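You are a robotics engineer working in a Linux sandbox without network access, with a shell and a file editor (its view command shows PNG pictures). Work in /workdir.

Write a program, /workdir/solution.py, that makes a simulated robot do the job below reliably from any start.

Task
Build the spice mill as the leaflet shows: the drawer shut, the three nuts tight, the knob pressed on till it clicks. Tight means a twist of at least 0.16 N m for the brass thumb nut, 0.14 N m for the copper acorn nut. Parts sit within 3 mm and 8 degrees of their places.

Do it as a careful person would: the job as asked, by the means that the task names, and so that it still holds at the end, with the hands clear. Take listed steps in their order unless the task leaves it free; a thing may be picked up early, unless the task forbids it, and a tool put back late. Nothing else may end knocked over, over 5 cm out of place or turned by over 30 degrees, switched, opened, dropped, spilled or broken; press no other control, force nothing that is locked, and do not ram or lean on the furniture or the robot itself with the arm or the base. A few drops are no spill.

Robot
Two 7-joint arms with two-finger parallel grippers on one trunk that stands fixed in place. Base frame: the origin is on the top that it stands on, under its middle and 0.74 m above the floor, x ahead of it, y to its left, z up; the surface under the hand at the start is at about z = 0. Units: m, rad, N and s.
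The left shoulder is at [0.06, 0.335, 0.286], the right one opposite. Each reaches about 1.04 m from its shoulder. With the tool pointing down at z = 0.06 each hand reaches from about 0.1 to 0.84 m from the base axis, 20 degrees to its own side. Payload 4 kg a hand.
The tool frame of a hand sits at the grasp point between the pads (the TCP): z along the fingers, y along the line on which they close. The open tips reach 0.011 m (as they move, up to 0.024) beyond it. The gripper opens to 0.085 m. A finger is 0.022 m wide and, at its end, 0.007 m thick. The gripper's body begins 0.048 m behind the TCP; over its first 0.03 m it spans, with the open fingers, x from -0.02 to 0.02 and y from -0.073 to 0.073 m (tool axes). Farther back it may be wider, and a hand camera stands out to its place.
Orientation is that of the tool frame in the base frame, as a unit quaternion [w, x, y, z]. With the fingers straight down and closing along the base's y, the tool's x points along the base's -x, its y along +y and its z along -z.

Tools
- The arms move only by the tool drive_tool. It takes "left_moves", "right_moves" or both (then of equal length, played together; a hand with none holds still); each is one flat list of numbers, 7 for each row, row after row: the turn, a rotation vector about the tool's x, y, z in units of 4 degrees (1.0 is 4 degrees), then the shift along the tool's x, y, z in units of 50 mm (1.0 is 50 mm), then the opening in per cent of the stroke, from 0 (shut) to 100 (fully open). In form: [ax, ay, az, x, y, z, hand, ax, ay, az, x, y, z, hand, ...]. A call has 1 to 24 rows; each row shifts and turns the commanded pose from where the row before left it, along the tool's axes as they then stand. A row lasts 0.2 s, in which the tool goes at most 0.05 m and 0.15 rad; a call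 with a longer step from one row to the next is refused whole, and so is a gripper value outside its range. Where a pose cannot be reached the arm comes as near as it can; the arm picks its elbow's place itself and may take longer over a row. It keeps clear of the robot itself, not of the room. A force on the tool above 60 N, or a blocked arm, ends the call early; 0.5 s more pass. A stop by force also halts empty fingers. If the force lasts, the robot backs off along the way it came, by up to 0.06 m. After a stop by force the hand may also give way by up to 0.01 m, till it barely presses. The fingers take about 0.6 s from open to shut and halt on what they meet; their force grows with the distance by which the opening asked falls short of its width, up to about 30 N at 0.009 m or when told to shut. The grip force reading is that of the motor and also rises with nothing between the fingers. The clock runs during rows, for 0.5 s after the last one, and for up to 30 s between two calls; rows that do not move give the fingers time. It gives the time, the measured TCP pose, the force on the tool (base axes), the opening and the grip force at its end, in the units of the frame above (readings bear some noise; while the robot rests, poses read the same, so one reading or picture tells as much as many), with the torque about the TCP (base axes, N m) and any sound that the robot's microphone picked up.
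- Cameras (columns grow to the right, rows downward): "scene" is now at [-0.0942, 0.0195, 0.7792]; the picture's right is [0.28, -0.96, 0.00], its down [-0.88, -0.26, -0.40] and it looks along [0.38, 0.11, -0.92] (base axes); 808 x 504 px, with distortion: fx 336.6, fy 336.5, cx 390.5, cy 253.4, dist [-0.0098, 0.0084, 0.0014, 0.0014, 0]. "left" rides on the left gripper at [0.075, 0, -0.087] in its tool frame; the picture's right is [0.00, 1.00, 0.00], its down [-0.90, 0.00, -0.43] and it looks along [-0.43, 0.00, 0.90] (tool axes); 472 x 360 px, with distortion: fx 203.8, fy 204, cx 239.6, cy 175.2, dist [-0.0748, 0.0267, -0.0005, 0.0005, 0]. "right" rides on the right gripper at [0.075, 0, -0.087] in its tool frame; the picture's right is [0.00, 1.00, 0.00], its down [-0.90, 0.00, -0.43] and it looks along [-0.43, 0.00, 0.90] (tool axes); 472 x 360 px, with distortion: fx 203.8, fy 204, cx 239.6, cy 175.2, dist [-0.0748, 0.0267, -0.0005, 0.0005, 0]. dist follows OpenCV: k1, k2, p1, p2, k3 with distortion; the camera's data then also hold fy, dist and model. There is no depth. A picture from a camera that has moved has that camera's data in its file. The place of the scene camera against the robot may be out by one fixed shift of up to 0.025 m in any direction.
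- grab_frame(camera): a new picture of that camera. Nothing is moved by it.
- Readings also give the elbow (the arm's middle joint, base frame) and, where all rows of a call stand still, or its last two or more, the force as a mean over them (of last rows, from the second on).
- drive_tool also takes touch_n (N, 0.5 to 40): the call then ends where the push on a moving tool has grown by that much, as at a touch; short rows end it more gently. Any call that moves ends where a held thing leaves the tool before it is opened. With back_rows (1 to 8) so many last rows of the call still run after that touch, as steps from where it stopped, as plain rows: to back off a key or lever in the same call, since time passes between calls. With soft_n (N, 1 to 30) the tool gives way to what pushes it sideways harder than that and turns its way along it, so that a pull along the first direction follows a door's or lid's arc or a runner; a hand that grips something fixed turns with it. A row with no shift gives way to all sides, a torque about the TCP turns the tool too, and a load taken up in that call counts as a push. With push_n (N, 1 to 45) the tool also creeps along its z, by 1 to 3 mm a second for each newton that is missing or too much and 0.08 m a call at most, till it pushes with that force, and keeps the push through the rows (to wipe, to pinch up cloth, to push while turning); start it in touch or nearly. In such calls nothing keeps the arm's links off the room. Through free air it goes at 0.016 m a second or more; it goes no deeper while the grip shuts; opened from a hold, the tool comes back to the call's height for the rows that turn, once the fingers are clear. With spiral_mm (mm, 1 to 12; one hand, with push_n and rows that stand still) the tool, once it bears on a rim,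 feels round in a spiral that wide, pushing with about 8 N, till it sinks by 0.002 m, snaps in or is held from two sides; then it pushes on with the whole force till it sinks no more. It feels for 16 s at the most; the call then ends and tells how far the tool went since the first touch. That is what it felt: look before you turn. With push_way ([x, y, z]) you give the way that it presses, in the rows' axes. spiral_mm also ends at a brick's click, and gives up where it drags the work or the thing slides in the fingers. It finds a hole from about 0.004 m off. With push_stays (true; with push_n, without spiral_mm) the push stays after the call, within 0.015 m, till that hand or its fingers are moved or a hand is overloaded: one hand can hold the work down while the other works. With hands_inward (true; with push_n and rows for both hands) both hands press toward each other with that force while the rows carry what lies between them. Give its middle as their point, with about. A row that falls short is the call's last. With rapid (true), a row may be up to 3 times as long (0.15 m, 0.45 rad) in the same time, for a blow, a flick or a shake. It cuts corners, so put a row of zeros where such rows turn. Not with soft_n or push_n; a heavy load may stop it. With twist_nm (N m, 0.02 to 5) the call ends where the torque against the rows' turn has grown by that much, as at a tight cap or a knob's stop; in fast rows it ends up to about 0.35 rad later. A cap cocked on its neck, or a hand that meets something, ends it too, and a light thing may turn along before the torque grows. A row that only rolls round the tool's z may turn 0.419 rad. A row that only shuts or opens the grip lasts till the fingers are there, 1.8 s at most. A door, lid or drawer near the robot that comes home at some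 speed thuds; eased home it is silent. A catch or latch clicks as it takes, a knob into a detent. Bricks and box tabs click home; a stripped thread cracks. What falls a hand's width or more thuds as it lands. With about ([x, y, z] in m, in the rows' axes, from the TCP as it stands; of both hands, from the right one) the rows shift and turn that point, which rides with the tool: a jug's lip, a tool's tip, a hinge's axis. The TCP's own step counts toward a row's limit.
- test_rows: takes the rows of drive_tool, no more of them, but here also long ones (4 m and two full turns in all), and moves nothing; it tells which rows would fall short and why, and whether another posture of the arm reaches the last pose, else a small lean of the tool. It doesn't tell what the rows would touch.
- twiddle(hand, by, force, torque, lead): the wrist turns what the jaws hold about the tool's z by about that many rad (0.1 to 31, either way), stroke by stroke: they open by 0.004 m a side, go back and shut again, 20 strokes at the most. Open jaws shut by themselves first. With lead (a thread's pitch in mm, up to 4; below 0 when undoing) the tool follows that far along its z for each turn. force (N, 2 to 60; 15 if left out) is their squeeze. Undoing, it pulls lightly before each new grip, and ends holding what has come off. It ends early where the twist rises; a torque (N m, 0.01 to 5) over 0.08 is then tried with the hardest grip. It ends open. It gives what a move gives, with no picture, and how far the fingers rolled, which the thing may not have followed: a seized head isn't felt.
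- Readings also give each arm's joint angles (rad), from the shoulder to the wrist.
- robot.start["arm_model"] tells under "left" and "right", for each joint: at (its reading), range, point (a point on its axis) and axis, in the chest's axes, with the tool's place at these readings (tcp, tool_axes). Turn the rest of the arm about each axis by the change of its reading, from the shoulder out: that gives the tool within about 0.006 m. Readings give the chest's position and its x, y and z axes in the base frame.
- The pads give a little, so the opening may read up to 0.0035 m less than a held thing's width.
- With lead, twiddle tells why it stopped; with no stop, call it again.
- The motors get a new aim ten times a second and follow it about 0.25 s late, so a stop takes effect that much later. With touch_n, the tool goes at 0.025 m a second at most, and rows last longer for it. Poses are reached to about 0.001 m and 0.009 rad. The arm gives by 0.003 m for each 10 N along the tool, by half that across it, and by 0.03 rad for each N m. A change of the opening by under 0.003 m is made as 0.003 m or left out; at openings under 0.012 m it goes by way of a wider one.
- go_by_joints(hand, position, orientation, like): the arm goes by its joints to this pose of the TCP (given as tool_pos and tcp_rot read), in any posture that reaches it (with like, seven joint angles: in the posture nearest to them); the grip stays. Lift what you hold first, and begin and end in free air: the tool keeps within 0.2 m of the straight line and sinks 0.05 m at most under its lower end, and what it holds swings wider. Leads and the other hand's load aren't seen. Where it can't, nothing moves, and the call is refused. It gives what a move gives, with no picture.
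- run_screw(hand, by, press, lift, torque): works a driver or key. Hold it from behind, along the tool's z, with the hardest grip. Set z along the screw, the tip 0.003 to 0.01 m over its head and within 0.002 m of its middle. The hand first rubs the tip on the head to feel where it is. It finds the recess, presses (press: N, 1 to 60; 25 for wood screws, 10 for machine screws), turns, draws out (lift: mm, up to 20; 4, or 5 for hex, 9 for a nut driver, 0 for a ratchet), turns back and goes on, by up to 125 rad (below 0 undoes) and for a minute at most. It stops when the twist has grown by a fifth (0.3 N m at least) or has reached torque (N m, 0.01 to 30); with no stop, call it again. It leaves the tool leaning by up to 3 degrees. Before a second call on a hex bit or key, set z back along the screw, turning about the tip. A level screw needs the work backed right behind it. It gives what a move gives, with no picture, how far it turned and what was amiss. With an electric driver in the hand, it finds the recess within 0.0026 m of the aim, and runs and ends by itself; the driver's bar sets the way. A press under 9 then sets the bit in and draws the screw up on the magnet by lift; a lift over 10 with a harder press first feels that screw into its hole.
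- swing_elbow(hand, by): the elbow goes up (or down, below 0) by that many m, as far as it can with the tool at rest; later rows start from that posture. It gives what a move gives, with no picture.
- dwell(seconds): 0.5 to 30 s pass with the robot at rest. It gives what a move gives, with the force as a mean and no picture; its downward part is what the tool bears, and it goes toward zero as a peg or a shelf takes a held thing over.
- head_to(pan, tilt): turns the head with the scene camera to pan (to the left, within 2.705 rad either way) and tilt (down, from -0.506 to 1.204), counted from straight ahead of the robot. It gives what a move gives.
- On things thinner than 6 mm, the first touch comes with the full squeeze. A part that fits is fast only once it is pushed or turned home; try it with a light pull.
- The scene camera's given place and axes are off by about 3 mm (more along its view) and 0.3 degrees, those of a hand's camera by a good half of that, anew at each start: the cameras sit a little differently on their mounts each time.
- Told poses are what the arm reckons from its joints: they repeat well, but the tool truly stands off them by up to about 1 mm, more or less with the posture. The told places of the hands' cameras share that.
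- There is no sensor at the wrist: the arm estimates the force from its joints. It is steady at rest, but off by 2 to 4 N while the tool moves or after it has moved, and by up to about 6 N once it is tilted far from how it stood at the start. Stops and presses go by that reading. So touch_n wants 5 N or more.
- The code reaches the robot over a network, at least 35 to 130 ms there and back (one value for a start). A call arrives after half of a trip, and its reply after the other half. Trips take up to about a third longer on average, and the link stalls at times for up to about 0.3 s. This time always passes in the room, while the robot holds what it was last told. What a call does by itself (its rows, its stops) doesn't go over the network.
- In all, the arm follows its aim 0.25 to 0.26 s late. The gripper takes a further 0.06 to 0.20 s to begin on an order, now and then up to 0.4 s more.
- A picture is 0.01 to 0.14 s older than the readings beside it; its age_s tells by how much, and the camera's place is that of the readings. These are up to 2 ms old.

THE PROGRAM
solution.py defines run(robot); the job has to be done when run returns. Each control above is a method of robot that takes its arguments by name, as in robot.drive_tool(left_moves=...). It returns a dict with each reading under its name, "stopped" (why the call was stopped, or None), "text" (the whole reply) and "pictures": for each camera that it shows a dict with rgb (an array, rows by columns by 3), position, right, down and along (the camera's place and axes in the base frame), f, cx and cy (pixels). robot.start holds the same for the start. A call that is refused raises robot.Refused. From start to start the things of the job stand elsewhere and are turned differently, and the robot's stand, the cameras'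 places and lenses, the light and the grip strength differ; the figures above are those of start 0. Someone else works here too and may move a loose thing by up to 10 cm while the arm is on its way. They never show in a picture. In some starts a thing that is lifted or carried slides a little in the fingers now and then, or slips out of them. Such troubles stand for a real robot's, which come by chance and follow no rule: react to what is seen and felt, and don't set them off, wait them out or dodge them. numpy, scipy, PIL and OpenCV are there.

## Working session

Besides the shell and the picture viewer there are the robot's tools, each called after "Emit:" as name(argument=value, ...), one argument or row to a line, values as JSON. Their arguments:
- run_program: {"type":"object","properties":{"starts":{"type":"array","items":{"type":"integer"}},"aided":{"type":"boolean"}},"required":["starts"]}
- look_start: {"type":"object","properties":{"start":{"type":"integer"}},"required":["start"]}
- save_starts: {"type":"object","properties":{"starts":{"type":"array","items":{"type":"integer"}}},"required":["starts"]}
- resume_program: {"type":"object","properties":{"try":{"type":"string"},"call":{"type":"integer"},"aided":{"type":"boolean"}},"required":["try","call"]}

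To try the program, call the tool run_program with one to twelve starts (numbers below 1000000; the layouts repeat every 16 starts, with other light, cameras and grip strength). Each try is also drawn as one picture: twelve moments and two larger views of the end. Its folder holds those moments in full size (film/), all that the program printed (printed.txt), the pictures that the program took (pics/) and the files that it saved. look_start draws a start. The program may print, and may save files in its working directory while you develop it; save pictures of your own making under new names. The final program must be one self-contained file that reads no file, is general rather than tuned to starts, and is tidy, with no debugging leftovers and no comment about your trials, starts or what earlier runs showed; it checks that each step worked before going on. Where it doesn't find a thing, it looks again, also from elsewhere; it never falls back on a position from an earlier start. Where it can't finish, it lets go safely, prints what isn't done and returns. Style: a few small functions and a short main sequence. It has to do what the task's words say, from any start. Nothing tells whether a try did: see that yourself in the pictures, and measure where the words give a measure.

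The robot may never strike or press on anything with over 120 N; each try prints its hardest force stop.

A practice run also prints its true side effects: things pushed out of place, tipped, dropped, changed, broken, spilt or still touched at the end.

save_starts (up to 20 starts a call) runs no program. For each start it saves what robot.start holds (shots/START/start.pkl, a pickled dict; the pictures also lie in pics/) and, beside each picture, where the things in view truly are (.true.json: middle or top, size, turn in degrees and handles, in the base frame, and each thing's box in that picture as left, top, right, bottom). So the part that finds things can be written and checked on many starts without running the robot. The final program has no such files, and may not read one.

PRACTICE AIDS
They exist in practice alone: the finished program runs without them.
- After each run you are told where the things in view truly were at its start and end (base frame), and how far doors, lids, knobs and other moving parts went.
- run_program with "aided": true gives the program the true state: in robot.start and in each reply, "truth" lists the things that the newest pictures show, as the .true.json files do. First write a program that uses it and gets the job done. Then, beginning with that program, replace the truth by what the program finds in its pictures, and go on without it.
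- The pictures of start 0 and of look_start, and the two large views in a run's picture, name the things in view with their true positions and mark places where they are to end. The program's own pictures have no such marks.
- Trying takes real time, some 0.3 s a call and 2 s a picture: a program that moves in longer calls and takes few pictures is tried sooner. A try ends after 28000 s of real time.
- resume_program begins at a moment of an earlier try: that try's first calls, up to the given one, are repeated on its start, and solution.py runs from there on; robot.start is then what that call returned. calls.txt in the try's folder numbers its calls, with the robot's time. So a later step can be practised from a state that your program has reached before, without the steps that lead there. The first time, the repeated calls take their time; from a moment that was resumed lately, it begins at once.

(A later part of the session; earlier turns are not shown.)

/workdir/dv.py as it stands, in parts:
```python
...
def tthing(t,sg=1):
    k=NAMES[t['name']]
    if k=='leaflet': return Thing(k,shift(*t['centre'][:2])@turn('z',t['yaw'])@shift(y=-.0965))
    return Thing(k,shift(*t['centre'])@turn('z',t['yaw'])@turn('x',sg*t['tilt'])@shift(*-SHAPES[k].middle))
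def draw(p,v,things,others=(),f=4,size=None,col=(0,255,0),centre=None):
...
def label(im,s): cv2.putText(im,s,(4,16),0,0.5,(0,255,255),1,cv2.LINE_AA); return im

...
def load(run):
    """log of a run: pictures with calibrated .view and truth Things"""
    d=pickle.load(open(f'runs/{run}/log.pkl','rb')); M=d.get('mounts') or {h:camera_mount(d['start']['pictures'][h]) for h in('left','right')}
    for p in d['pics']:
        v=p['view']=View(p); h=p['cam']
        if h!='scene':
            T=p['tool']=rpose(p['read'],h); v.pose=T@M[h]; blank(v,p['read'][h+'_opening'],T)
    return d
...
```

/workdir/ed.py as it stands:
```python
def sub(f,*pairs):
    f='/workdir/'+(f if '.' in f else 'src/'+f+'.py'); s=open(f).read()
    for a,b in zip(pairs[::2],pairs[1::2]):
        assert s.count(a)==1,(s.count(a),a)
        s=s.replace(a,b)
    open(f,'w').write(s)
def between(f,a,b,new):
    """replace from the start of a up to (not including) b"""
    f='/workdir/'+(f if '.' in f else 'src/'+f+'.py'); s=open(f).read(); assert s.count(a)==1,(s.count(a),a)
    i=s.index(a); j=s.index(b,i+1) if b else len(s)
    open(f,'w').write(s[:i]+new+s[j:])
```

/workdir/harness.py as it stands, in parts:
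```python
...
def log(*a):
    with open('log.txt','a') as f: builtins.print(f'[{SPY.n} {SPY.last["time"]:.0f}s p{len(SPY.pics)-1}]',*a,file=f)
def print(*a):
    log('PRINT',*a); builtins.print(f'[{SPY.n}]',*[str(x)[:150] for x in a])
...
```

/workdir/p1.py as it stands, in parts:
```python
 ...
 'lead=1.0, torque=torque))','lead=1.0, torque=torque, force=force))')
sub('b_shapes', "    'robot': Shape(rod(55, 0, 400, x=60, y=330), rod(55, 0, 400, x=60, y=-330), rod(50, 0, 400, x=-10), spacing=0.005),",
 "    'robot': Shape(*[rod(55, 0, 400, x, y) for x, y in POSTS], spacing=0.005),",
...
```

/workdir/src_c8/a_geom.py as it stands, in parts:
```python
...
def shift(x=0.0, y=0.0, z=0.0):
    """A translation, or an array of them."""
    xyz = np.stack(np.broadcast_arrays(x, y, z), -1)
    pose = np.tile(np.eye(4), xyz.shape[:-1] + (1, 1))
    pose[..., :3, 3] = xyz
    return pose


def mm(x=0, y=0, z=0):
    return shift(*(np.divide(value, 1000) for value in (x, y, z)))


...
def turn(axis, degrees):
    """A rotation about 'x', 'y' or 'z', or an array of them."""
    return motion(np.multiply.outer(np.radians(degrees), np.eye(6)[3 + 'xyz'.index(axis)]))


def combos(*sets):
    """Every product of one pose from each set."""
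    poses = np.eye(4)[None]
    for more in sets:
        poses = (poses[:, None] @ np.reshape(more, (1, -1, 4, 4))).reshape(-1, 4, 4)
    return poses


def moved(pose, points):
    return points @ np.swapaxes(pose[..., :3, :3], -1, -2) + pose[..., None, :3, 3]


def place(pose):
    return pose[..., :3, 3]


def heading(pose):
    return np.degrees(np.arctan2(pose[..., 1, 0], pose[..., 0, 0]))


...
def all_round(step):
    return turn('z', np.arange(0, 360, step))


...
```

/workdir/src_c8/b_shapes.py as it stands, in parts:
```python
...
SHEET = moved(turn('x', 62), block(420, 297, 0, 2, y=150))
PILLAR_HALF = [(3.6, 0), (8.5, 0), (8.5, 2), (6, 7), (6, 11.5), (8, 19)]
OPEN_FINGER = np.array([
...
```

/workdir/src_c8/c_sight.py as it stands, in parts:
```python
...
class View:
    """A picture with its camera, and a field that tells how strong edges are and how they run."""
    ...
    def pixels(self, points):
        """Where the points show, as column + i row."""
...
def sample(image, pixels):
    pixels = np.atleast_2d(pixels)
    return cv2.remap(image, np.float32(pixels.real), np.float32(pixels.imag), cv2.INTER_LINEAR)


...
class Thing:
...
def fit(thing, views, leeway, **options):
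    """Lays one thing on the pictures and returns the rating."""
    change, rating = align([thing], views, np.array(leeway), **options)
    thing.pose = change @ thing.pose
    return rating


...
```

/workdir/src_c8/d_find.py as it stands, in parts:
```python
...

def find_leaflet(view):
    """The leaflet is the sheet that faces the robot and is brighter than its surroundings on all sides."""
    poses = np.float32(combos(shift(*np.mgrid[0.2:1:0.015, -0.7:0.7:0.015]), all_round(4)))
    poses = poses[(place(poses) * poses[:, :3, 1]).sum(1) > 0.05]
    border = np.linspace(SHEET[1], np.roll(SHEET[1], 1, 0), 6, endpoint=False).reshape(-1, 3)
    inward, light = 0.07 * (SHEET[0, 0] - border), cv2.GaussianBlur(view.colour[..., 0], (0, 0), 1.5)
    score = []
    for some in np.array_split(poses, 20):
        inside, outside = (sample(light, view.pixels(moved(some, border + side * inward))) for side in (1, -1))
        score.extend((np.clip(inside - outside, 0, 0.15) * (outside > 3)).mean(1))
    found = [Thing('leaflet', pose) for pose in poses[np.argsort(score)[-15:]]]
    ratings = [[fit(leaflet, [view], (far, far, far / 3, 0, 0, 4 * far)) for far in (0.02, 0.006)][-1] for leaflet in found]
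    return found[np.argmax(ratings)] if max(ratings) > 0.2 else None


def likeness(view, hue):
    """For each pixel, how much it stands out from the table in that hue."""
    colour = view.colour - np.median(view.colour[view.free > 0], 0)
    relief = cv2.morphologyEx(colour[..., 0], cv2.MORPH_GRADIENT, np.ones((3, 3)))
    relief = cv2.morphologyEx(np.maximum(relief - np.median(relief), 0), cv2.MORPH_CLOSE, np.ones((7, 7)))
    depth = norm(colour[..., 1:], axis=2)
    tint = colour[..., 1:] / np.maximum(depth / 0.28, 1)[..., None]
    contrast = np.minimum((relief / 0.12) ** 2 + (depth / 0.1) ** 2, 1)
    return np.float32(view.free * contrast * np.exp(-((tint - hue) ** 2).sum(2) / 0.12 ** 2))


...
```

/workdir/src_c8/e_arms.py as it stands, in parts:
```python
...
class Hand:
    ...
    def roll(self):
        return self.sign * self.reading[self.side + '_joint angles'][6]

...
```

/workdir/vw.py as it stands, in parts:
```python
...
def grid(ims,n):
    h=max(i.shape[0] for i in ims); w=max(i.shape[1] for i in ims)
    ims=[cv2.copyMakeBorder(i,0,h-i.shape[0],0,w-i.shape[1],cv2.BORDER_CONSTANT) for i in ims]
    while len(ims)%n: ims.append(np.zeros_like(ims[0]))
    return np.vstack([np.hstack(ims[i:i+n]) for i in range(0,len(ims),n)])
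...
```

```bash
cd /workdir && python - <<'E'
from ed import *
between('d_find','def find_leaflet','def likeness','''def paper_score(view, poses):
    """For a leaflet at each of the poses, how even its paper is, and how much darker its drawings and its surroundings."""
    light = cv2.GaussianBlur(view.colour[..., 0], (0, 0), 1.5)
    paper, ink, around = (sample(light, view.pixels(moved(poses, np.float32(points)))) for points in (PAPER, INK, AROUND))
    white = np.percentile(paper, 65, 1, keepdims=True)
    even = np.exp(-((paper - white) / 0.12) ** 2).mean(1)
    return even * np.clip((white - ink) / 0.25, 0, 1).mean(1) * np.clip((white - around) / 0.15, 0, 1).mean(1)


def find_leaflet(view):
    """The leaflet, which faces the robot, or None."""
    poses = np.float32(combos(shift(*np.mgrid[0.1:0.9:0.015, -0.7:0.7:0.015]), all_round(4)))
    poses = poses[(place(poses) * poses[:, :3, 1]).sum(1) > 0.05]
    scores = np.concatenate([paper_score(view, some) for some in np.array_split(poses, 20)])
    found = [Thing('leaflet', pose) for pose in poses[np.argsort(scores)[-40:]]]
    for far in (0.02, 0.006):
        ratings = [fit(leaflet, [view], (far, far, far / 3, 0, 0, 4 * far)) * paper_score(view, leaflet.pose)[0] for leaflet in found]
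    return found[np.argmax(ratings)] if max(ratings) > 0.2 else None


''')
sub('b_shapes',"PILLAR_HALF =","""PAPER = place(turn('x', 62) @ np.r_[mm([-120, -90, 10, 35, 60, 180], 40), mm([-120, -40, 40, 125, 190], 110), mm([-120, -38], 228), mm([0, 60, 120, 180], 280)])
INK = place(combos(turn('x', 62), np.r_[mm([-39, 118], 42), mm([-158, -79, 0, 80], 122), mm([-158, -79, 0, 81, 163], 212)], mm([-8, 8])))
AROUND = 1.1 * np.linspace(SHEET[1], np.roll(SHEET[1], 1, 0), 5, endpoint=False).reshape(-1, 3) - 0.1 * SHEET[0, 0]
PILLAR_HALF =""")
E
cat ed.py; cat > t40.py <<'E'
from dv import *
from multiprocessing import Pool
D=pickle.load(open('leaf.pkl','rb')); D[1013]=(D[1013][0],D[5][1])
def one(s):
    d,T=D[s]; view=View(d['pictures']['scene']); t0=time.time()
    poses = np.float32(combos(shift(*np.mgrid[0.1:0.9:0.015, -0.7:0.7:0.015]), all_round(4)))
    poses = poses[(place(poses) * poses[:, :3, 1]).sum(1) > 0.05]
    scores = np.concatenate([paper_score(view, some) for some in np.array_split(poses, 20)])
    rel=inv(T)@poses; near=(norm(place(rel),axis=1)<0.1)&(abs(heading(rel))<25); out=[]
    for sc in (scores,scores*~near):
        found = [Thing('leaflet', pose) for pose in poses[np.argsort(sc)[-40:]]]
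        for far in (0.02, 0.006):
            ratings = [fit(leaflet, [view], (far, far, far / 3, 0, 0, 4 * far)) * paper_score(view, leaflet.pose)[0] for leaflet in found]
        b=inv(T)@found[np.argmax(ratings)].pose; out+=[max(ratings),*place(b)[:2]*1000,heading(b)]
    return s,*out,time.time()-t0
R=np.array(Pool(2).map(one,sorted(D),1)); np.set_printoptions(precision=2)
print(R[np.argsort(R[:,1]-R[:,5])[:15]]); print(R.min(0),R.max(0),np.median(R,0),sep='\n')
E
time python t40.py
```

```text
def sub(f,*pairs):
    f='/workdir/'+(f if '.' in f else 'src/'+f+'.py'); s=open(f).read()
    for a,b in zip(pairs[::2],pairs[1::2]):
        assert s.count(a)==1,(s.count(a),a)
        s=s.replace(a,b)
    open(f,'w').write(s)
def between(f,a,b,new):
    """replace from the start of a up to (not including) b"""
    f='/workdir/'+(f if '.' in f else 'src/'+f+'.py'); s=open(f).read(); assert s.count(a)==1,(s.count(a),a)
    i=s.index(a); j=s.index(b,i+1) if b else len(s)
    open(f,'w').write(s[:i]+new+s[j:])
[[1071.      0.14   -1.92  -10.76   -0.38    0.06  147.53   79.45  120.74    2.86]
 [1183.      0.15   13.3   -13.36   -1.86    0.06   22.21  126.92  137.86    2.84]
 [1167.      0.15   -9.29    9.86   -0.47    0.06  146.72   90.41  120.41    3.03]
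 [1215.      0.14   10.16   10.28   -0.59    0.05 -159.3    11.82   -0.8     2.67]
 [1087.      0.14   -8.25   21.18   -0.03    0.04  134.07  122.25  120.27    2.85]
 [  63.      0.14   11.74  -16.6     0.2     0.04  148.89   -4.27   -0.31    3.57]
 [1103.      0.16   18.62    9.54   -1.12    0.05   30.56  141.62  138.47    3.21]
 [  23.      0.25   -1.81   -3.56    0.68    0.14 -158.41   -3.6     0.67    2.83]
 [  28.      0.26    2.08   -0.6    -0.93    0.14 -162.72    1.52   -0.67    2.78]
 [  62.      0.24   11.15  -12.02    0.12    0.12 -154.07  -12.35    0.06    3.04]
 [  54.      0.23    3.48  -12.89    0.13    0.11 -468.01  270.7     0.44    2.63]
 [1119.      0.19  -11.22    4.64   -0.37    0.06  143.89    3.45   -0.28    3.05]
 [1022.      0.26   -1.3     6.35    0.67    0.14 -154.62    4.66    0.73    3.16]
 [  55.      0.26   20.68  -11.03   -0.14    0.14 -145.79   -9.53   -0.28    3.42]
 [1199.      0.17    2.54   -7.53   -0.43    0.04  157.85   -8.49   -0.7     2.79]]
[   0.      0.14  -22.76  -29.82   -1.86    0.04 -468.01  -27.92  -88.13    2.15]
[1237.      0.46   23.63   27.68    1.12    0.17  785.21  270.7   138.6     3.64]
[1009.      0.33    1.66   -3.43    0.03    0.1  -139.19   -2.26    0.05    2.91]
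real	2m54.815s
user	5m37.502s
sys	0m3.291s
```

```bash
cd /workdir && grep -h "survey leaflet" runs/03[234]*/log.txt | awk '{print $6}' | sort -n | uniq -c | tr '\n' ' '; grep -c -E "blocked|passed its limit" runs/034*/log.txt; awk '/STEP acorn nut on/,0' runs/034_start54/log.txt | cut -c1-200 | head -60
```

```text
      2 0.00      11 0.01       3 0.02       1 0.26       2 0.31       2 0.35       2 0.36       5 0.37       2 0.38       6 0.39       3 0.40       5 0.41       6 0.42       5 0.43       2 0.44       6 0.45      10 0.46       7 0.47       5 0.48       5 0.49       8 0.50       2 0.51       1 0.52       1 0.54       1 0.55       2 0.59       2 0.61 runs/034_start48/log.txt:0
runs/034_start49/log.txt:0
runs/034_start50/log.txt:0
runs/034_start52/log.txt:0
runs/034_start53/log.txt:0
runs/034_start54/log.txt:0
runs/034_start55/log.txt:0
runs/034_start57/log.txt:0
runs/034_start58/log.txt:0
runs/034_start59/log.txt:0
runs/034_start62/log.txt:0
runs/034_start63/log.txt:103
[911 1832s p107] STEP acorn nut on
[922 1854s p108]    pick acorn nut 0.29 moved [1.1 0.7 0. ] 0.0 err [ 1.1  0.2 -0. ]
[926 1857s p109]    pick acorn nut 0.33 moved [ 0.2 -0.4  0. ] 0.0 err [ 1.4 -0.2 -0. ]
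[932 1863s p109]   pick acorn nut right cost 3.3 tilt 0 w 0.0208 F 34.4 [ 0.4717 -0.2632  0.0481]
[934 1866s p109]    drive_tool right {} [0.4204, -0.2068, 0.1084] [0.4, -0.1, 1.7] 0.0 stopped in row 7 (right hand): the held thing left the tool; the commanded pose is now the measured     
[934 1866s p109] PRINT acorn nut on: the acorn nut slipped out of the fingers
[976 1939s p117]    survey leaflet 0.50 moved [ 0.2 -0.2  0. ] 0.0 
[996 1990s p120]   inspect acorn nut tilt 106 err [ 0.5 -0.4 -1.2] tilt 106.0/105
[996 1990s p120]   survey 14
[1002 2010s p121]    pick acorn nut 0.40 moved [-0.7  2.   0. ] 1.2 err [-0.3  1.6 -1.2] tilt 106.0/105
[1006 2014s p122]    pick acorn nut 0.27 moved [-0.7  0.7  0. ] 1.0 err [-0.9  2.4 -1.2] tilt 106.0/105
[1010 2019s p122]    drive_tool right {} [0.5523, -0.205, 0.045] [-0.7, 0.7, 0.6] 0.0 stopped in row 3 (right hand): the held thing left the tool; the commanded pose is now the measured     
[1010 2019s p122] PRINT acorn nut on: the acorn nut slipped out of the fingers
[1052 2092s p130]    survey leaflet 0.50 moved [-0.2  0.2  0. ] 0.0 
[1072 2143s p133]   inspect acorn nut tilt 91 err [ 0.5 -0.4 -0.2] tilt 90.7/105
[1072 2143s p133]   survey 14
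[1076 2161s p133]    joints swing_elbow right [-0.161, 0.857, -0.201, 1.471, -0.314, 1.15, 2.34]
[1078 2162s p134]    pick acorn nut 0.32 moved [-1.6  1.3  0. ] 0.4 err [-1.1  0.9 -0.2] tilt 90.7/105
[1082 2165s p135]    pick acorn nut 0.30 moved [ 0.6 -0.2  0. ] 1.2 err [-0.5  0.7 -0.2] tilt 90.7/105
[1086 2170s p135]   pick acorn nut right cost 14.5 tilt 31 w 0.02 F 34.6 [ 0.5167 -0.2205  0.0458]
[1088 2175s p135]    drive_tool right {} [0.4537, -0.0365, 0.088] [-0.5, 1.0, 3.6] 0.0 stopped in row 20 (right hand): the held thing left the tool; the commanded pose is now the measured    
[1088 2175s p135] PRINT acorn nut on: the acorn nut slipped out of the fingers
[1168 2326s p149]    joints swing_elbow left [-1.021, 0.075, 0.829, 2.145, -0.063, 0.949, 0.115]
[1170 2328s p149]    joints swing_elbow left [-1.054, 0.056, 0.86, 2.159, -0.056, 0.944, 0.113]
[1172 2329s p150]    survey leaflet 0.37 moved [1.8 0.7 0. ] 0.0 
[1174 2344s p150]    joints swing_elbow left [-1.054, 0.054, 0.86, 2.164, -0.056, 0.941, 0.113]
[1209 2413s p158]    survey leaflet 0.38 moved [-0.9 -0.4  0. ] 0.0 
[1209 2413s p158]   survey 13
[1209 2413s p158] PRINT acorn nut on: no acorn nut is to be seen
[1290 2585s p172]    joints swing_elbow left [-0.97, 0.082, 0.789, 2.135, -0.073, 0.953, 0.194]
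[1292 2588s p172]    joints swing_elbow left [-1.042, 0.066, 0.869, 2.155, -0.059, 0.948, 0.11]
[1294 2589s p173]    survey leaflet 0.37 moved [0.7 0.7 0. ] 0.1 
[1296 2604s p173]    joints swing_elbow left [-1.035, 0.054, 0.866, 2.164, -0.049, 0.935, 0.099]
[1331 2676s p180]    joints swing_elbow left [-0.661, 0.11, 0.817, 2.215, -0.117, 1.061, -0.019]
[1333 2677s p181]    survey leaflet 0.39 moved [-0.8 -0.8  0. ] 0.0 
[1333 2677s p181]   survey 13
[1333 2677s p181] PRINT acorn nut on: no acorn nut is to be seen
[1338 2702s p181]    joints swing_elbow left [-0.654, 0.098, 0.815, 2.199, -0.099, 1.087, -0.042]
[1415 2851s p195]    joints swing_elbow left [-1.311, 0.314, 0.494, 1.918, -0.145, 1.122, 0.264]
[1418 2853s p196]    survey leaflet 0.37 moved [0.6 0.7 0. ] 0.0 
[1432 2900s p198]    joints swing_elbow left [1.11, 0.463, -0.216, 1.583, 0.103, 1.105, -0.038]
[1455 2936s p204]    survey leaflet 0.39 moved [-0.7 -0.4  0. ] 0.1 
[1455 2936s p204]   survey 13
[1455 2936s p204] PRINT acorn nut on: no acorn nut is to be seen
[1535 3103s p218]    joints swing_elbow left [-1.306, 0.291, 0.398, 1.929, -0.106, 1.107, 0.337]
[1538 3106s p219]    survey leaflet 0.38 moved [0.8 0.2 0. ] 0.1 
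[1552 3153s p221]    joints swing_elbow left [1.045, 0.476, -0.319, 1.578, 0.162, 1.11, -0.101]
[1575 3199s p226]    joints swing_elbow left [-1.499, 0.365, 0.44, 2.077, -0.234, 1.18, -0.012]
[1577 3200s p227]    survey leaflet 0.39 moved [-0.7 -0.5  0. ] 0.0 
[1577 3200s p227]   survey 13
[1577 3200s p227] PRINT acorn nut on: no acorn nut is to be seen
[1577 3200s p227] PRINT Not done: acorn nut on, acorn nut tight, crank along the box, knob on, knob clicked home, crank still along the box, drawer still shut
[1586 3239s p227] END cpu 317.073753857
```

```bash
cd /workdir && cat sp.py; python sp.py 034_start54 "118:acorn nut" "121:acorn nut" "122:acorn nut" "134:acorn nut" "135:acorn nut"; cat > t41.py <<'E'
from dv import *
L=load('034_start54'); ims=[]
for i in range(136,159):
    p=L['pics'][i]; T=[t for t in p['truth'] if 'acorn' in t['name']]
    if T and len(ims)<10:
        if not ims: print(T)
        ims.append(label(draw(p,p['view'],[tthing(T[0])],f=3,size=300),str(i)))
cv2.imwrite('v/a.png',grid(ims,5))
E
python t41.py
```

```text
"""sp.py run:pic[:kind] ... -> v/sp.png ; draws believed things (green) ; kind crops round it"""
from dv import *
from functools import lru_cache
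L=lru_cache(3)(load); ims=[]
for a in sys.argv[2:]:
    r,i,*k=a.split(':'); d=L(f'{sys.argv[1]}_start{r}'); p=d['pics'][int(i)]; v=p['view']
    if k:
        T=[t for t in map(tthing,[x for x in p['truth'] or [] if NAMES.get(x['name'],'').startswith(k[0])])] or [Thing(a,b) for a,b,c in p['things'] if a.startswith(k[0])]
        t=min(T,key=lambda t:norm(t.middle-place(p['tool']))); c=v.pixels(t.middle); f=190/max(30,1.6*t.shape.radius/norm(t.middle-place(v.pose))*204)
        im=cv2.warpAffine(gam(bgr(p),0.7),np.float32([[f,0,190-f*c.real],[0,f,190-f*c.imag]]),(380,380),flags=cv2.INTER_CUBIC)
        if len(k)>1:
            for q in (v.pixels(expected_edges(t,v,())[0])-c)*f+190*(1+1j): cv2.circle(im,(int(q.real*8),int(q.imag*8)),6,(0,255,0),-1,cv2.LINE_AA,3)
    else: im=cv2.resize(gam(bgr(p),0.7),(498,380))
    ims.append(label(im,a))
rows=[[]]
for im in ims:
    if sum(x.shape[1] for x in rows[-1])+im.shape[1]>1520: rows.append([])
    rows[-1].append(im)
rows=[np.hstack(r) for r in rows]; W=max(r.shape[1] for r in rows)
cv2.imwrite('v/sp.png',np.vstack([np.pad(r,((0,0),(0,W-r.shape[1]),(0,0))) for r in rows]))
[{'name': 'copper acorn nut', 'centre': [0.456, -0.074, 0.018], 'size': [0.021, 0.021, 0.024], 'yaw': 93.0, 'tilt': 138, 'foot_top_z': [0.001, 0.036]}]Traceback (most recent call last):
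  File "/workdir/sp.py", line 6, in <module>
    r,i,*k=a.split(':'); d=L(f'{sys.argv[1]}_start{r}'); p=d['pics'][int(i)]; v=p['view']
                           ~^^^^^^^^^^^^^^^^^^^^^^^^^^^
  File "/workdir/dv.py", line 36, in load
    d=pickle.load(open(f'runs/{run}/log.pkl','rb')); M=d.get('mounts') or {h:camera_mount(d['start']['pictures'][h]) for h in('left','right')}
                  ~~~~^^^^^^^^^^^^^^^^^^^^^^^^^^^^
FileNotFoundError: [Errno 2] No such file or directory: 'runs/034_start54_start118/log.pkl'
```

View /workdir/v/sp.png

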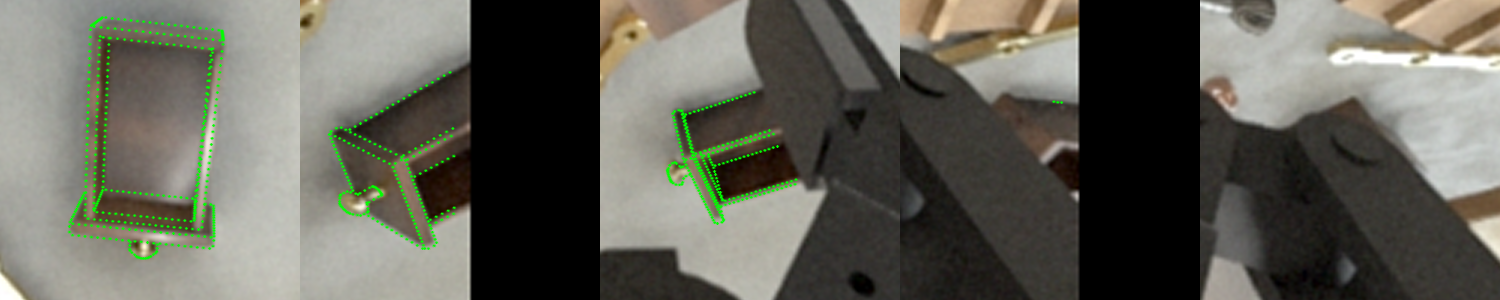

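View /workdir/v/a.png

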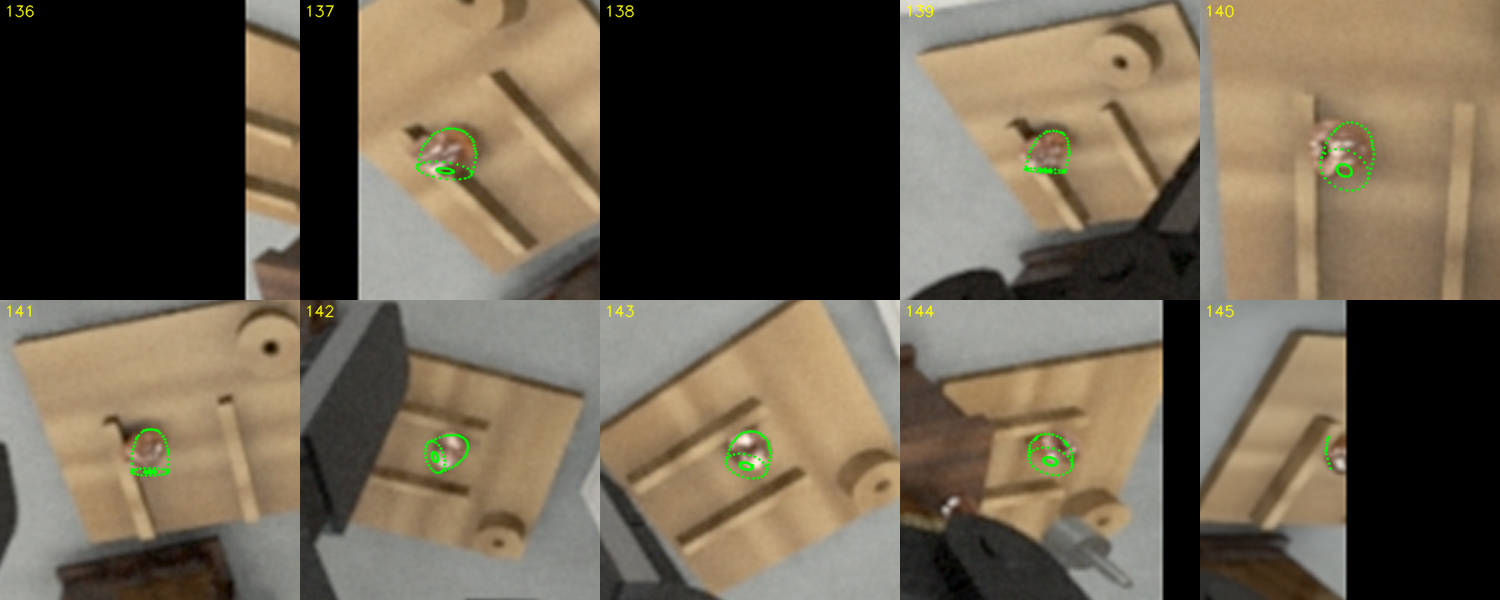

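```bash
cd /workdir && cat > t41.py <<'E'
from dv import *
L=load('034_start54'); ims=[]; P=L['pics']
for i,j in ((118,121),(119,121),(120,121),(121,122),(122,123),(131,134),(132,134),(133,134),(134,135),(135,136)):
    p=P[i]; T=[Thing(k,q) for k,q,_ in P[j]['things'] if k=='acorn nut']
    ims.append(label(draw(p,p['view'],T,f=6,size=300),str(i)))
    if i in(122,135):
        g=inv(T[0].pose)@p['tool']; print(g.round(3))
cv2.imwrite('v/a.png',grid(ims,5))
E
python t41.py; sed -n '1005,1012p;1082,1090p' runs/034_start54/calls.txt | cut -c1-250
```

```text
[[-0.016 -1.     0.012 -0.001]
 [-0.261 -0.007 -0.965  0.028]
 [ 0.965 -0.018 -0.261  0.012]
 [ 0.     0.     0.     1.   ]]
[[ 0.014  1.     0.006 -0.001]
 [ 0.495 -0.002 -0.869  0.026]
 [-0.869  0.015 -0.495  0.017]
 [ 0.     0.     0.     1.   ]]
1005 2013.8 s drive_tool
1006 2013.9 s grab_frame
1007 2015.2 s drive_tool
1008 2016.4 s drive_tool
1009 2017.4 s drive_tool
1010 2018.8 s drive_tool
1011 2019.8 s drive_tool
1012 2020.8 s drive_tool
1082 2164.9 s grab_frame
1083 2166.2 s drive_tool
1084 2167.2 s drive_tool
1085 2168.4 s drive_tool
1086 2169.7 s drive_tool
1087 2170.6 s drive_tool
1088 2175.0 s drive_tool
1089 2176.2 s drive_tool
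1090 2177.0 s drive_tool
```

View /workdir/v/a.png

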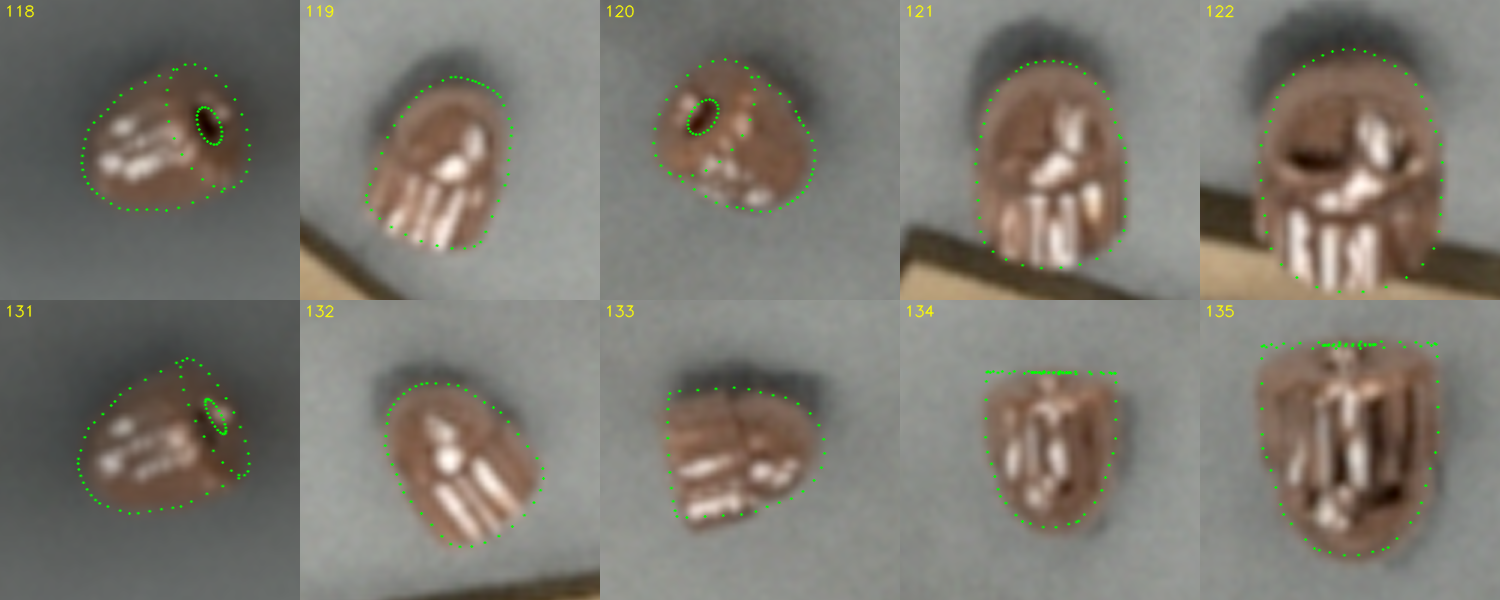

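```bash
cd /workdir && cat > t42.py <<'E'
import glob,re,collections
C=collections.defaultdict(lambda:[0,0,[]])
for f in sorted(glob.glob('runs/02[5-9]_*/log.txt')+glob.glob('runs/03*/log.txt')):
    cur=None; n=0
    for l in open(f):
        m=re.search(r'pick (\w+(?: nut)?) (\d\.\d\d) moved.*?(?:tilt ([\d.]+)/(\d+))?$',l.strip())
        if m:
            n+=1
            if n%2==0 or True:
                lying=m[4] and int(m[4])>25; last=(m[1],bool(lying)) 
                if cur!=last or n==1: n=1; cur=last; C[cur][0]+=1
        elif 'STEP' in l or 'put_down [' in l: cur=None
        elif 'PRINT' in l:
            if cur and ('slipped' in l or 'did not close' in l): C[cur][1]+=1; C[cur][2].append(f[5:8]+'_'+f.split('start')[1].split('/')[0]+('c' if 'close' in l else ''))
            cur=None
for k in sorted(C): print(k,C[k][0],C[k][1],*C[k][2])
E
python t42.py
```

```text
('acorn nut', False) 66 3 025_4 025_9 034_54
('acorn nut', True) 2 2 034_54 034_54
('box', False) 64 4 025_4 032_44 032_51 034_63
('bridge', False) 65 2 032_51 034_57
('bridge', True) 1 1 032_51
('crank', False) 51 1 025_15
('drawer', False) 128 13 025_0c 025_1c 025_11c 025_13c 025_13c 025_4c 025_4c 025_5c 025_8c 025_8c 025_8c 028_20 033_43
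('hopper', False) 65 2 025_2 034_50
('knob', False) 43 0
('knob', True) 1 0
('pillar', False) 122 6 026_24 028_32 028_40 028_40 034_55 034_59
('ring', False) 73 5 025_2 025_5 025_5 028_43 032_37
('ring', True) 1 0
('spindle', False) 21 1 028_43
('spindle', True) 82 3 025_9 034_49c 034_54
('thumb nut', False) 109 3 025_2 025_4 032_37
('thumb nut', True) 3 3 025_4c 025_4c 025_4c
```

```bash
cd /workdir && cat t30.py; cat t21.py | head -30
```

```text
# collect surveys with truth
from dv import *
n=0
for r in sorted(sum([glob.glob(f'runs/{a}_*/log.pkl') for a in sys.argv[1:]],[])):
    d=pickle.load(open(r,'rb'))
    if 'mounts' not in d: continue
    I=[i for i,p in enumerate(d['pics']) if p['why'][-2:]==['survey','look_at']]
    for j,G in enumerate(np.split(I,np.flatnonzero(np.diff(I)>1)+1)):
        if len(G)<6 or not d['pics'][G[0]]['truth'] or j>2: continue
        P=[d['pics'][i] for i in (G if 10<len(G)<17 else G[:8])]
        pickle.dump((P,d['mounts'],[(t.kind,t.pose) for t in truths([d['pics'][i] for i in G])]),open(f'surv/{r[5:-8]}_{j}.pkl','wb')); n+=1
print(n)
"""first survey of runs: candidates for a kind"""
from dv import *
def survey_views(d,n=0):
    I=[i for i,p in enumerate(d['pics']) if p['why'][-2:]==['survey','look_at']]
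    G=np.split(I,np.flatnonzero(np.diff(I)>1)+1); return G[n]
if __name__=='__main__':
    d=load(sys.argv[1]); I=survey_views(d,int(sys.argv[2])); V=[d['pics'][i]['view'] for i in I]; T=[Thing(a,b) for a,b,c in d['pics'][I[-1]+1]['things']]
    known=[t for t in T if t.kind in('leaflet','robot')]; S=Search(V,known,known[1].pose)
    _rate=rate
    def rate(t,v,o,n):
        a=t.middle; r=_rate(t,v,o,n)
        if t.kind==sys.argv[3] and (n>400 or norm(t.middle[:2]-eval(sys.argv[4]))<.03): print(n,a,t.middle,round(tilt(t.pose)),round(heading(t.pose)),round(r,2),round(sum(expected_edges(t,x,o)[2].sum() for x in v)))
        return r
    import dv; dv.rate=rate
    for k in LOOKS:
        f=S.find(k)
        if k==sys.argv[3]: break
```

```bash
cd /workdir && python t21.py 034_start54 3 "acorn nut" "(0.456,-0.074)" | tail -32
```

```text
3000 [ 0.5488 -0.1961  0.0101] [ 0.549  -0.1962  0.01  ] 89 145 0.22 133
3000 [ 0.5457 -0.2012  0.0095] [ 0.5459 -0.2012  0.0096] 90 -102 0.22 122
3000 [ 0.5486 -0.1977  0.0094] [ 0.5485 -0.1978  0.0091] 90 169 0.24 136
3000 [ 0.5463 -0.2012  0.0121] [ 0.549  -0.2016  0.0122] 0 -75 0.26 109
3000 [ 0.5484 -0.2025  0.0099] [ 0.5483 -0.2027  0.0098] 91 42 0.3 138
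3000 [ 0.5481 -0.2034  0.01  ] [ 0.548  -0.2031  0.0097] 91 33 0.29 140
3000 [ 0.5481 -0.2034  0.01  ] [ 0.548  -0.203   0.0099] 90 34 0.29 140
```

```bash
cd /workdir && cat why.sh; for s in 48:held 49:close 53:"not on" ; do echo == $s; grep -B12 -A1 "PRINT.*${s#*:}" runs/034_start${s%%:*}/log.txt | cut -c1-190; done
```

```text
#!/bin/sh
# why.sh run pattern lines
for f in $(ls -v /workdir/runs/$1*/log.txt); do grep -B${3:-3} "PRINT.*$2" $f | sed "s/^/$(echo $f | sed 's/.*start\([0-9]*\).*/\1/') /; s/  */ /g; s/stopped in row//; s/the force on the tool changed.*/touch/" | cut -c1-175; done
== 48:held
[154 298s p24]    <genexpr> drawer 0.32 moved [-0.6 -1.   0.3] 2.5 err [ 0.9  0.3 -0.1] yaw 0.1 tilt 2.6/1
[154 298s p24]    <genexpr> drawer 0.34 moved [ 0.2  0.4 -0.3] 0.0 err [ 0.  -1.2  3.4] yaw 0.1 tilt 4.3/1
[165 317s p25]   see_mill 0.44 err [ 0.6  0.4 -0.1] yaw 0.1
[165 317s p25]   see_drawer 53.2 err [ 0.1 -0.3  1.9] yaw 0.1 tilt 0.0/5
[173 333s p26]   see_mill 0.55 err [0.2 0.4 0.1] yaw 0.1
[173 333s p26]   see_drawer -1.0 err [0.7 0.7 0.1] yaw 0.1
[173 333s p26] STEP spindle in
[176 345s p26]    joints swing_elbow right [0.265, 0.258, 0.492, 1.431, -0.119, 1.478, 0.127]
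[184 364s p26]    joints swing_elbow left [1.307, 0.702, -0.297, 1.518, 0.23, 1.22, 1.0]
[187 367s p27]    pick spindle 0.31 moved [-0.1  0.9  0. ] 1.2 err [-0.7  1.1 -0.3] tilt 97.1/97
[191 370s p28]    pick spindle 0.35 moved [ 0.2 -1.1  0. ] 1.4 err [-0.5  0.  -0.3] tilt 97.1/97
[195 374s p28]   pick spindle left cost 11.0 tilt 17 w 0.0099 F 40.9 [ 0.0545 -0.13    0.0476]
[198 381s p28] PRINT spindle in: the left arm was held up on its way
[204 392s p29]    see_load spindle 0.27 moved [-5.7  5.6 -3.5] 12.1 err [ -5.6   5.6 -11.7] tilt 109.1/97
== 49:close
[119 241s p18]   pick drawer right cost 0.6 tilt 0 w 0.0559 F 32.0 [0.1856 0.0034 0.0524]
[125 250s p19]   see_mill 0.50 err [ 0.5 -1.3 -0.2] yaw 0.1
[129 256s p20]    see_load drawer 0.42 moved [ 0.5 -0.9  8.3] 1.4 err [ 0.5 -1.6  0.2] yaw -0.3 tilt 1.3/0
[129 256s p20]    <genexpr> drawer 0.42 moved [ 0.4 -0.6  0.4] 1.6 err [ 0.4 -1.3  0.3] yaw -0.3 tilt 1.5/0
[129 256s p20]    <genexpr> drawer 0.42 moved [-0.1  0.2  0.2] 0.2 err [ 0.3 -1.3  0.4] yaw -0.3 tilt 1.5/0
[139 275s p21]   see_mill 0.40 err [-0.1 -0.3 -0.5] yaw -0.5
[139 275s p21]   see_drawer 49.8 err [ 1.5 -2.9  1.5] yaw 0.5 tilt 0.0/5
[147 293s p22]   see_mill 0.45 err [-0.1 -0.4 -0.7] yaw -0.3
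[147 293s p22]   see_drawer -1.7 err [ 0.5 -2.4 -0.7] yaw -0.3
[147 293s p22] STEP spindle in
[153 309s p23]    pick spindle 0.31 moved [0.3 0.8 0. ] 2.0 err [ 0.3  0.7 -0.3] tilt 86.4/86
[157 312s p24]    pick spindle 0.32 moved [-0.5 -1.   0. ] 1.6 err [-0.2 -0.2 -0.3] tilt 86.4/86
[164 320s p24] PRINT spindle in: the fingers did not close on the spindle
[206 384s p32]    survey leaflet 0.45 moved [-0.5 -0.2  0. ] 0.1 
== 53:not on
[870 1806s p87] STEP knob on
[875 1814s p88]    pick knob 0.56 moved [-0.4  0.5  0. ] 0.0 err [-0.5  0.9  0.5]
[879 1818s p89]    pick knob 0.60 moved [ 0.6 -0.7  0. ] 0.0 err [0.2 0.1 0.5]
[883 1822s p89]   pick knob right cost 0.3 tilt 0 w 0.0276 F 30.6 [ 0.5726 -0.1708  0.0551]
[887 1830s p90]    see_load knob 0.39 moved [ 2.3 -2.3  5. ] 7.7 err [ 1.2 -1.6 -2.2] tilt 7.9/0
[887 1830s p90]    <genexpr> knob 0.38 moved [ 0.4 -0.4 -0.4] 0.0 err [-0.7  0.3  0.3]
[887 1830s p90]    <genexpr> knob 0.44 moved [ 0.1 -0.1 -0.3] 0.0 err [ 1.2 -1.7 -2.6] tilt 7.9/0
[887 1830s p90]   see_mill 0.34 err [-1.4  0.  -0. ] yaw 0.1
[887 1830s p90]   see_crank 48.9 err [  2.4 -28.6   1. ] yaw 48.0
[892 1837s p90]   lower left -3.3 tilt 0
[896 1841s p91]   see_mill 0.32 err [-0.9 -0.4 -0.9] yaw 0.2
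[896 1841s p91]    fit_part knob -0.01 moved [-0.7  0.  -1.4] 0.0 err [ 19.1  13.2 155.3] tilt 0.0/76
[909 1862s p94] PRINT knob on: the knob is not on the mill
[953 1936s p102]    survey leaflet 0.46 moved [ 3.8 -1.2  0. ] 1.1 
```

```bash
cd /workdir && for f in runs/03[24]*/log.txt; do awk '/STEP knob on/,/STEP knob clicked/' $f | grep -E "see_crank|lower|touch_n|snap" | sed 's/.*touch_n.*/T/; s/^\[[^]]*\] *//; s/err.*yaw/yaw/' | tr '\n' ' '; echo; done; python sp.py 034 53:87 53:90 49:24 48:28 48:29 50:20; awk '/STEP drawer in/,/STEP spindle/' runs/034_start50/log.txt | grep -v genexpr| cut -c1-170 | head -70
```

```text
see_crank -1.7 yaw -0.5 tilt 0.0/1 lower left -1.1 tilt 0 
T lower left 0.5 tilt 15 see_crank -0.1 yaw -0.2 lower left -1.4 tilt 0 

see_crank 0.5 yaw 0.5 lower left -1.8 tilt 0 

see_crank -0.4 yaw -0.1 lower left -0.9 tilt 0 
see_crank 0.7 yaw 0.9 tilt 0.0/1 lower left -1.4 tilt 0 
see_crank 1.1 yaw 0.8 tilt 0.0/1 lower left -1.1 tilt 0 
T lower left 0.1 tilt 15 see_crank 1.0 yaw -0.9 lower left -2.1 tilt 0 
lower left -0.2 tilt 15 see_crank -0.0 yaw 0.2 lower left -2.3 tilt 0 
lower left -0.2 tilt 15 see_crank 0.6 yaw 0.4 lower left -0.6 tilt 0 

see_crank -0.3 yaw -0.3 lower left -1.5 tilt 0 
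see_crank -0.9 yaw -0.0 lower left -1.8 tilt 0 
see_crank 0.2 yaw -0.2 lower left -1.7 tilt 0 
see_crank -1.3 yaw -0.7 lower left -2.0 tilt 0 
see_crank 48.9 yaw 48.0 lower left -3.3 tilt 0 lower left -2.6 tilt 35 see_crank 1.8 yaw 1.2 lower left -1.8 tilt 0 

see_crank -0.1 yaw 0.1 lower left -2.1 tilt 0 
see_crank -1.1 yaw -1.0 tilt 0.0/1 T lower left 10.2 tilt 0 
see_crank 0.1 yaw 0.6 tilt 0.0/1 lower left -2.0 tilt 0 
see_crank 0.7 yaw 0.3 tilt 0.0/1 lower left -1.6 tilt 0 
lower left -0.6 tilt 15 see_crank -1.1 yaw -0.6 lower left -1.9 tilt 0 

[92 190s p15] STEP drawer in and shut
[103 208s p16]    pick drawer 0.41 moved [ 1.7 -0.1  0. ] 0.0 err [ 0.3  0.3 -0.7] yaw 0.3
[107 212s p17]    pick drawer 0.41 moved [-1.4 -0.4  0. ] 0.1 err [-1.1 -0.1 -0.7] yaw 0.3
[112 218s p17]   pick drawer left cost 1.8 tilt 0 w 0.056 F 38.6 [0.3962 0.386  0.0519]
[116 231s p17]    joints swing_elbow left [0.45, 0.62, 0.035, 0.979, -0.019, 1.543, 2.456]
[118 232s p18]   see_mill 0.41 err [ 0.3  0.3 -0.7] yaw 0.1
[122 238s p19]    see_load drawer 0.38 moved [ 0.2 -0.   6.6] 0.4 err [ 1.5 -0.2 -1.6] yaw 0.2 tilt 0.8/1
[136 268s p19]    joints swing_elbow left [1.244, 0.426, 0.611, 2.201, -0.414, 0.628, -0.073]
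[138 268s p20]   see_mill 0.41 WIDE 0.05 err [ 0.6 -0.  -1.8] yaw 0.0
[138 268s p20] PRINT drawer in and shut: the drawer is not in the box
[143 280s p20]    drift left [0.654, 0.318, 0.878, 1.492, -0.244, 1.442, 0.178]
[144 281s p20]    joints swing_elbow left [0.492, 0.279, 0.634, 1.487, -0.166, 1.426, 0.096]
[183 347s p28]    survey leaflet 0.42 moved [10.9 -1.2  0. ] 0.2 
[189 387s p29]    inspect drawer 0.23 moved [-0.1 -1.6 -1. ] 3.7 err [20.  -2.  -4.2] yaw 183.4 tilt 3.7/5
[189 387s p29]   inspect drawer tilt 4 err [20.  -2.  -4.2] yaw 183.4 tilt 3.7/5
[200 416s p29]    joints swing_elbow right [1.316, 0.658, -0.323, 1.735, 0.548, 0.857, 1.185]
[211 435s p32]    inspect spindle 0.31 moved [ 0.1 -0.2  0.1] 0.5 err [-0.3 -0.9 -3.4] tilt 101.4/97
[211 435s p32]   inspect spindle tilt 101 err [-0.4 -0.7 -3.4] tilt 101.1/97
[211 435s p32]   survey 14
[217 446s p33]    pick drawer 0.21 moved [ 1.2 -2.5  0. ] 1.1 err [21.2 -4.5 -4.2] yaw 182.3 tilt 3.7/5
[221 448s p34]    pick drawer 0.18 moved [ 4.1 -1.1  0. ] 0.8 err [25.2 -5.6 -4.2] yaw 181.6 tilt 3.7/5
[223 452s p34]    drive_tool right {'touch_n': 8} [0.4056, 0.0726, 0.0827] [-0.7, -0.3, 2.4] 0.0668 stopped in row 6 (right hand): the force on the tool changed by as muc
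[223 452s p34] PRINT drawer in and shut: the fingers met something on their way to the drawer
[267 527s p42]    survey leaflet 0.43 moved [-0.5 -0.2  0. ] 0.0 
[273 566s p43]    inspect drawer 0.21 moved [-1.7 -1.3  2.8] 2.5 err [17.3 -1.7 -0.7] yaw 185.4 tilt 2.3/5
[273 566s p43]   inspect drawer tilt 0 err [19.  -0.3 -3.5] yaw 186.4 tilt 0.0/5
[284 596s p43]    joints swing_elbow right [1.312, 0.654, -0.333, 1.744, 0.562, 0.85, 1.169]
[295 615s p46]    inspect spindle 0.30 moved [-0.   0.   0.1] 0.9 err [-0.5 -0.3 -0.6] tilt 97.2/97
[295 615s p46]   inspect spindle tilt 97 err [-0.5 -0.3 -0.6] tilt 96.9/97
[295 615s p46]   survey 14
[308 644s p47]    pick drawer 0.21 moved [ 4.3 -4.7  0. ] 4.4 err [23.3 -5.1 -3.5] yaw 182.0 tilt 0.0/5
[312 647s p48]    pick drawer 0.23 moved [-5.   1.4  0. ] 0.0 err [18.4 -3.7 -3.5] yaw 182.0 tilt 0.0/5
[316 655s p48]   pick drawer left cost 10.8 tilt 15 w 0.0565 F 39.0 [0.3914 0.0769 0.0531]
[321 665s p49]    see_load drawer 0.22 moved [ 0.1 -0.  12.7] 3.1 err [-18.9   2.2   0.5] yaw 180.8 tilt 3.1/5
[324 668s p49]    drive_tool left {'touch_n': 6} [0.4246, 0.2418, 0.0364] [-0.5, 0.8, -1.4] 0.0565 stopped in row 5 (left hand): the force on the tool changed by as much 
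[324 668s p49]   lower left 3.7 tilt 18
[328 672s p50]    put_down drawer 0.29 moved [-1.3 -0.6  0. ] 0.3 err [-21.2   2.   -0.5] yaw 180.1
[328 672s p50]   put_down [0.4271 0.2416 0.    ]
[339 692s p51]    pick drawer 0.30 moved [ 2.2 -1.2  0. ] 0.1 err [-19.1   0.8  -0.5] yaw 180.1
[343 694s p52]    pick drawer 0.28 moved [0.2 0.2 0. ] 0.2 err [-18.8   1.   -0.5] yaw 179.8
[349 702s p52]   pick drawer right cost 1.6 tilt 0 w 0.056 F 38.9 [0.415  0.2409 0.0521]
[353 708s p53]   see_mill 0.26 err [-16.    1.4  -0.9] yaw -2.2
[357 710s p54]    see_load drawer 0.29 moved [ 0.4 -0.1 10.4] 1.1 err [-18.5   3.2   2.2] yaw 179.9 tilt 1.1/0
[364 724s p54]    drive_tool right {'touch_n': 10} [0.3721, 0.0703, 0.0408] [-2.8, 1.5, 0.7] 0.056 stopped in row 18 (right hand): the force on the tool changed by as muc
[365 727s p54] PRINT drawer in and shut: the drawer did not go in
[369 736s p54]    drive_tool right {} [0.4137, 0.2429, 0.0675] [-1.2, 0.2, -0.4] 0.0 stopped in row 1 (right hand): the held thing left the tool; the commanded pose is no
[449 870s p69]    survey leaflet 0.26 moved [24.9 -3.8  0. ] 0.1 
[463 926s p72]   inspect drawer tilt 0 err [0.3 0.9 0.3] yaw -0.2
[473 950s p72]    joints swing_elbow right [1.306, 0.656, -0.33, 1.737, 0.548, 0.855, 1.185]
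[484 969s p75]    inspect spindle 0.29 moved [ 0.2 -0.2 -0.1] 0.3 err [ 0.5 -0.  -2.2] tilt 99.0/97
[484 969s p75]   inspect spindle tilt 99 err [ 0.3  0.1 -2.1] tilt 98.9/97
[484 969s p75]   survey 14
[495 992s p76]    pick drawer 0.38 moved [-0.3 -0.5  0. ] 0.0 err [-0.1  0.5  0.3] yaw -0.3
[499 996s p77]    pick drawer 0.39 moved [ 0.4 -0.1  0. ] 0.1 err [0.3 0.4 0.3] yaw -0.2
[504 1003s p77]   pick drawer left cost 1.6 tilt 0 w 0.056 F 39.0 [0.4432 0.2389 0.0531]
[509 1012s p78]   see_mill 0.43 err [ 0.3  0.8 -0.1] yaw 0.5
[512 1018s p78]    joints swing_elbow left [0.457, 0.454, -0.325, 1.897, 0.187, 0.815, 2.464]
[514 1019s p79]    see_load drawer 0.37 moved [ 1.8 -0.4  7.1] 0.9 err [ 1.8  0.2 -0.8] yaw 0.4
[528 1040s p80]   see_mill 0.39 err [-0.1  0.2 -0.8] yaw -0.0
[528 1040s p80]   see_drawer 47.9 err [ 2.4 -0.   0.2] yaw -1.0 tilt 0.0/5
[536 1057s p81]   see_mill 0.41 err [ 1.1  0.  -1. ] yaw -0.0
[536 1057s p81]   see_drawer 0.8 err [-0.3  0.9 -1. ] yaw -0.0
[536 1057s p81] STEP spindle in
```

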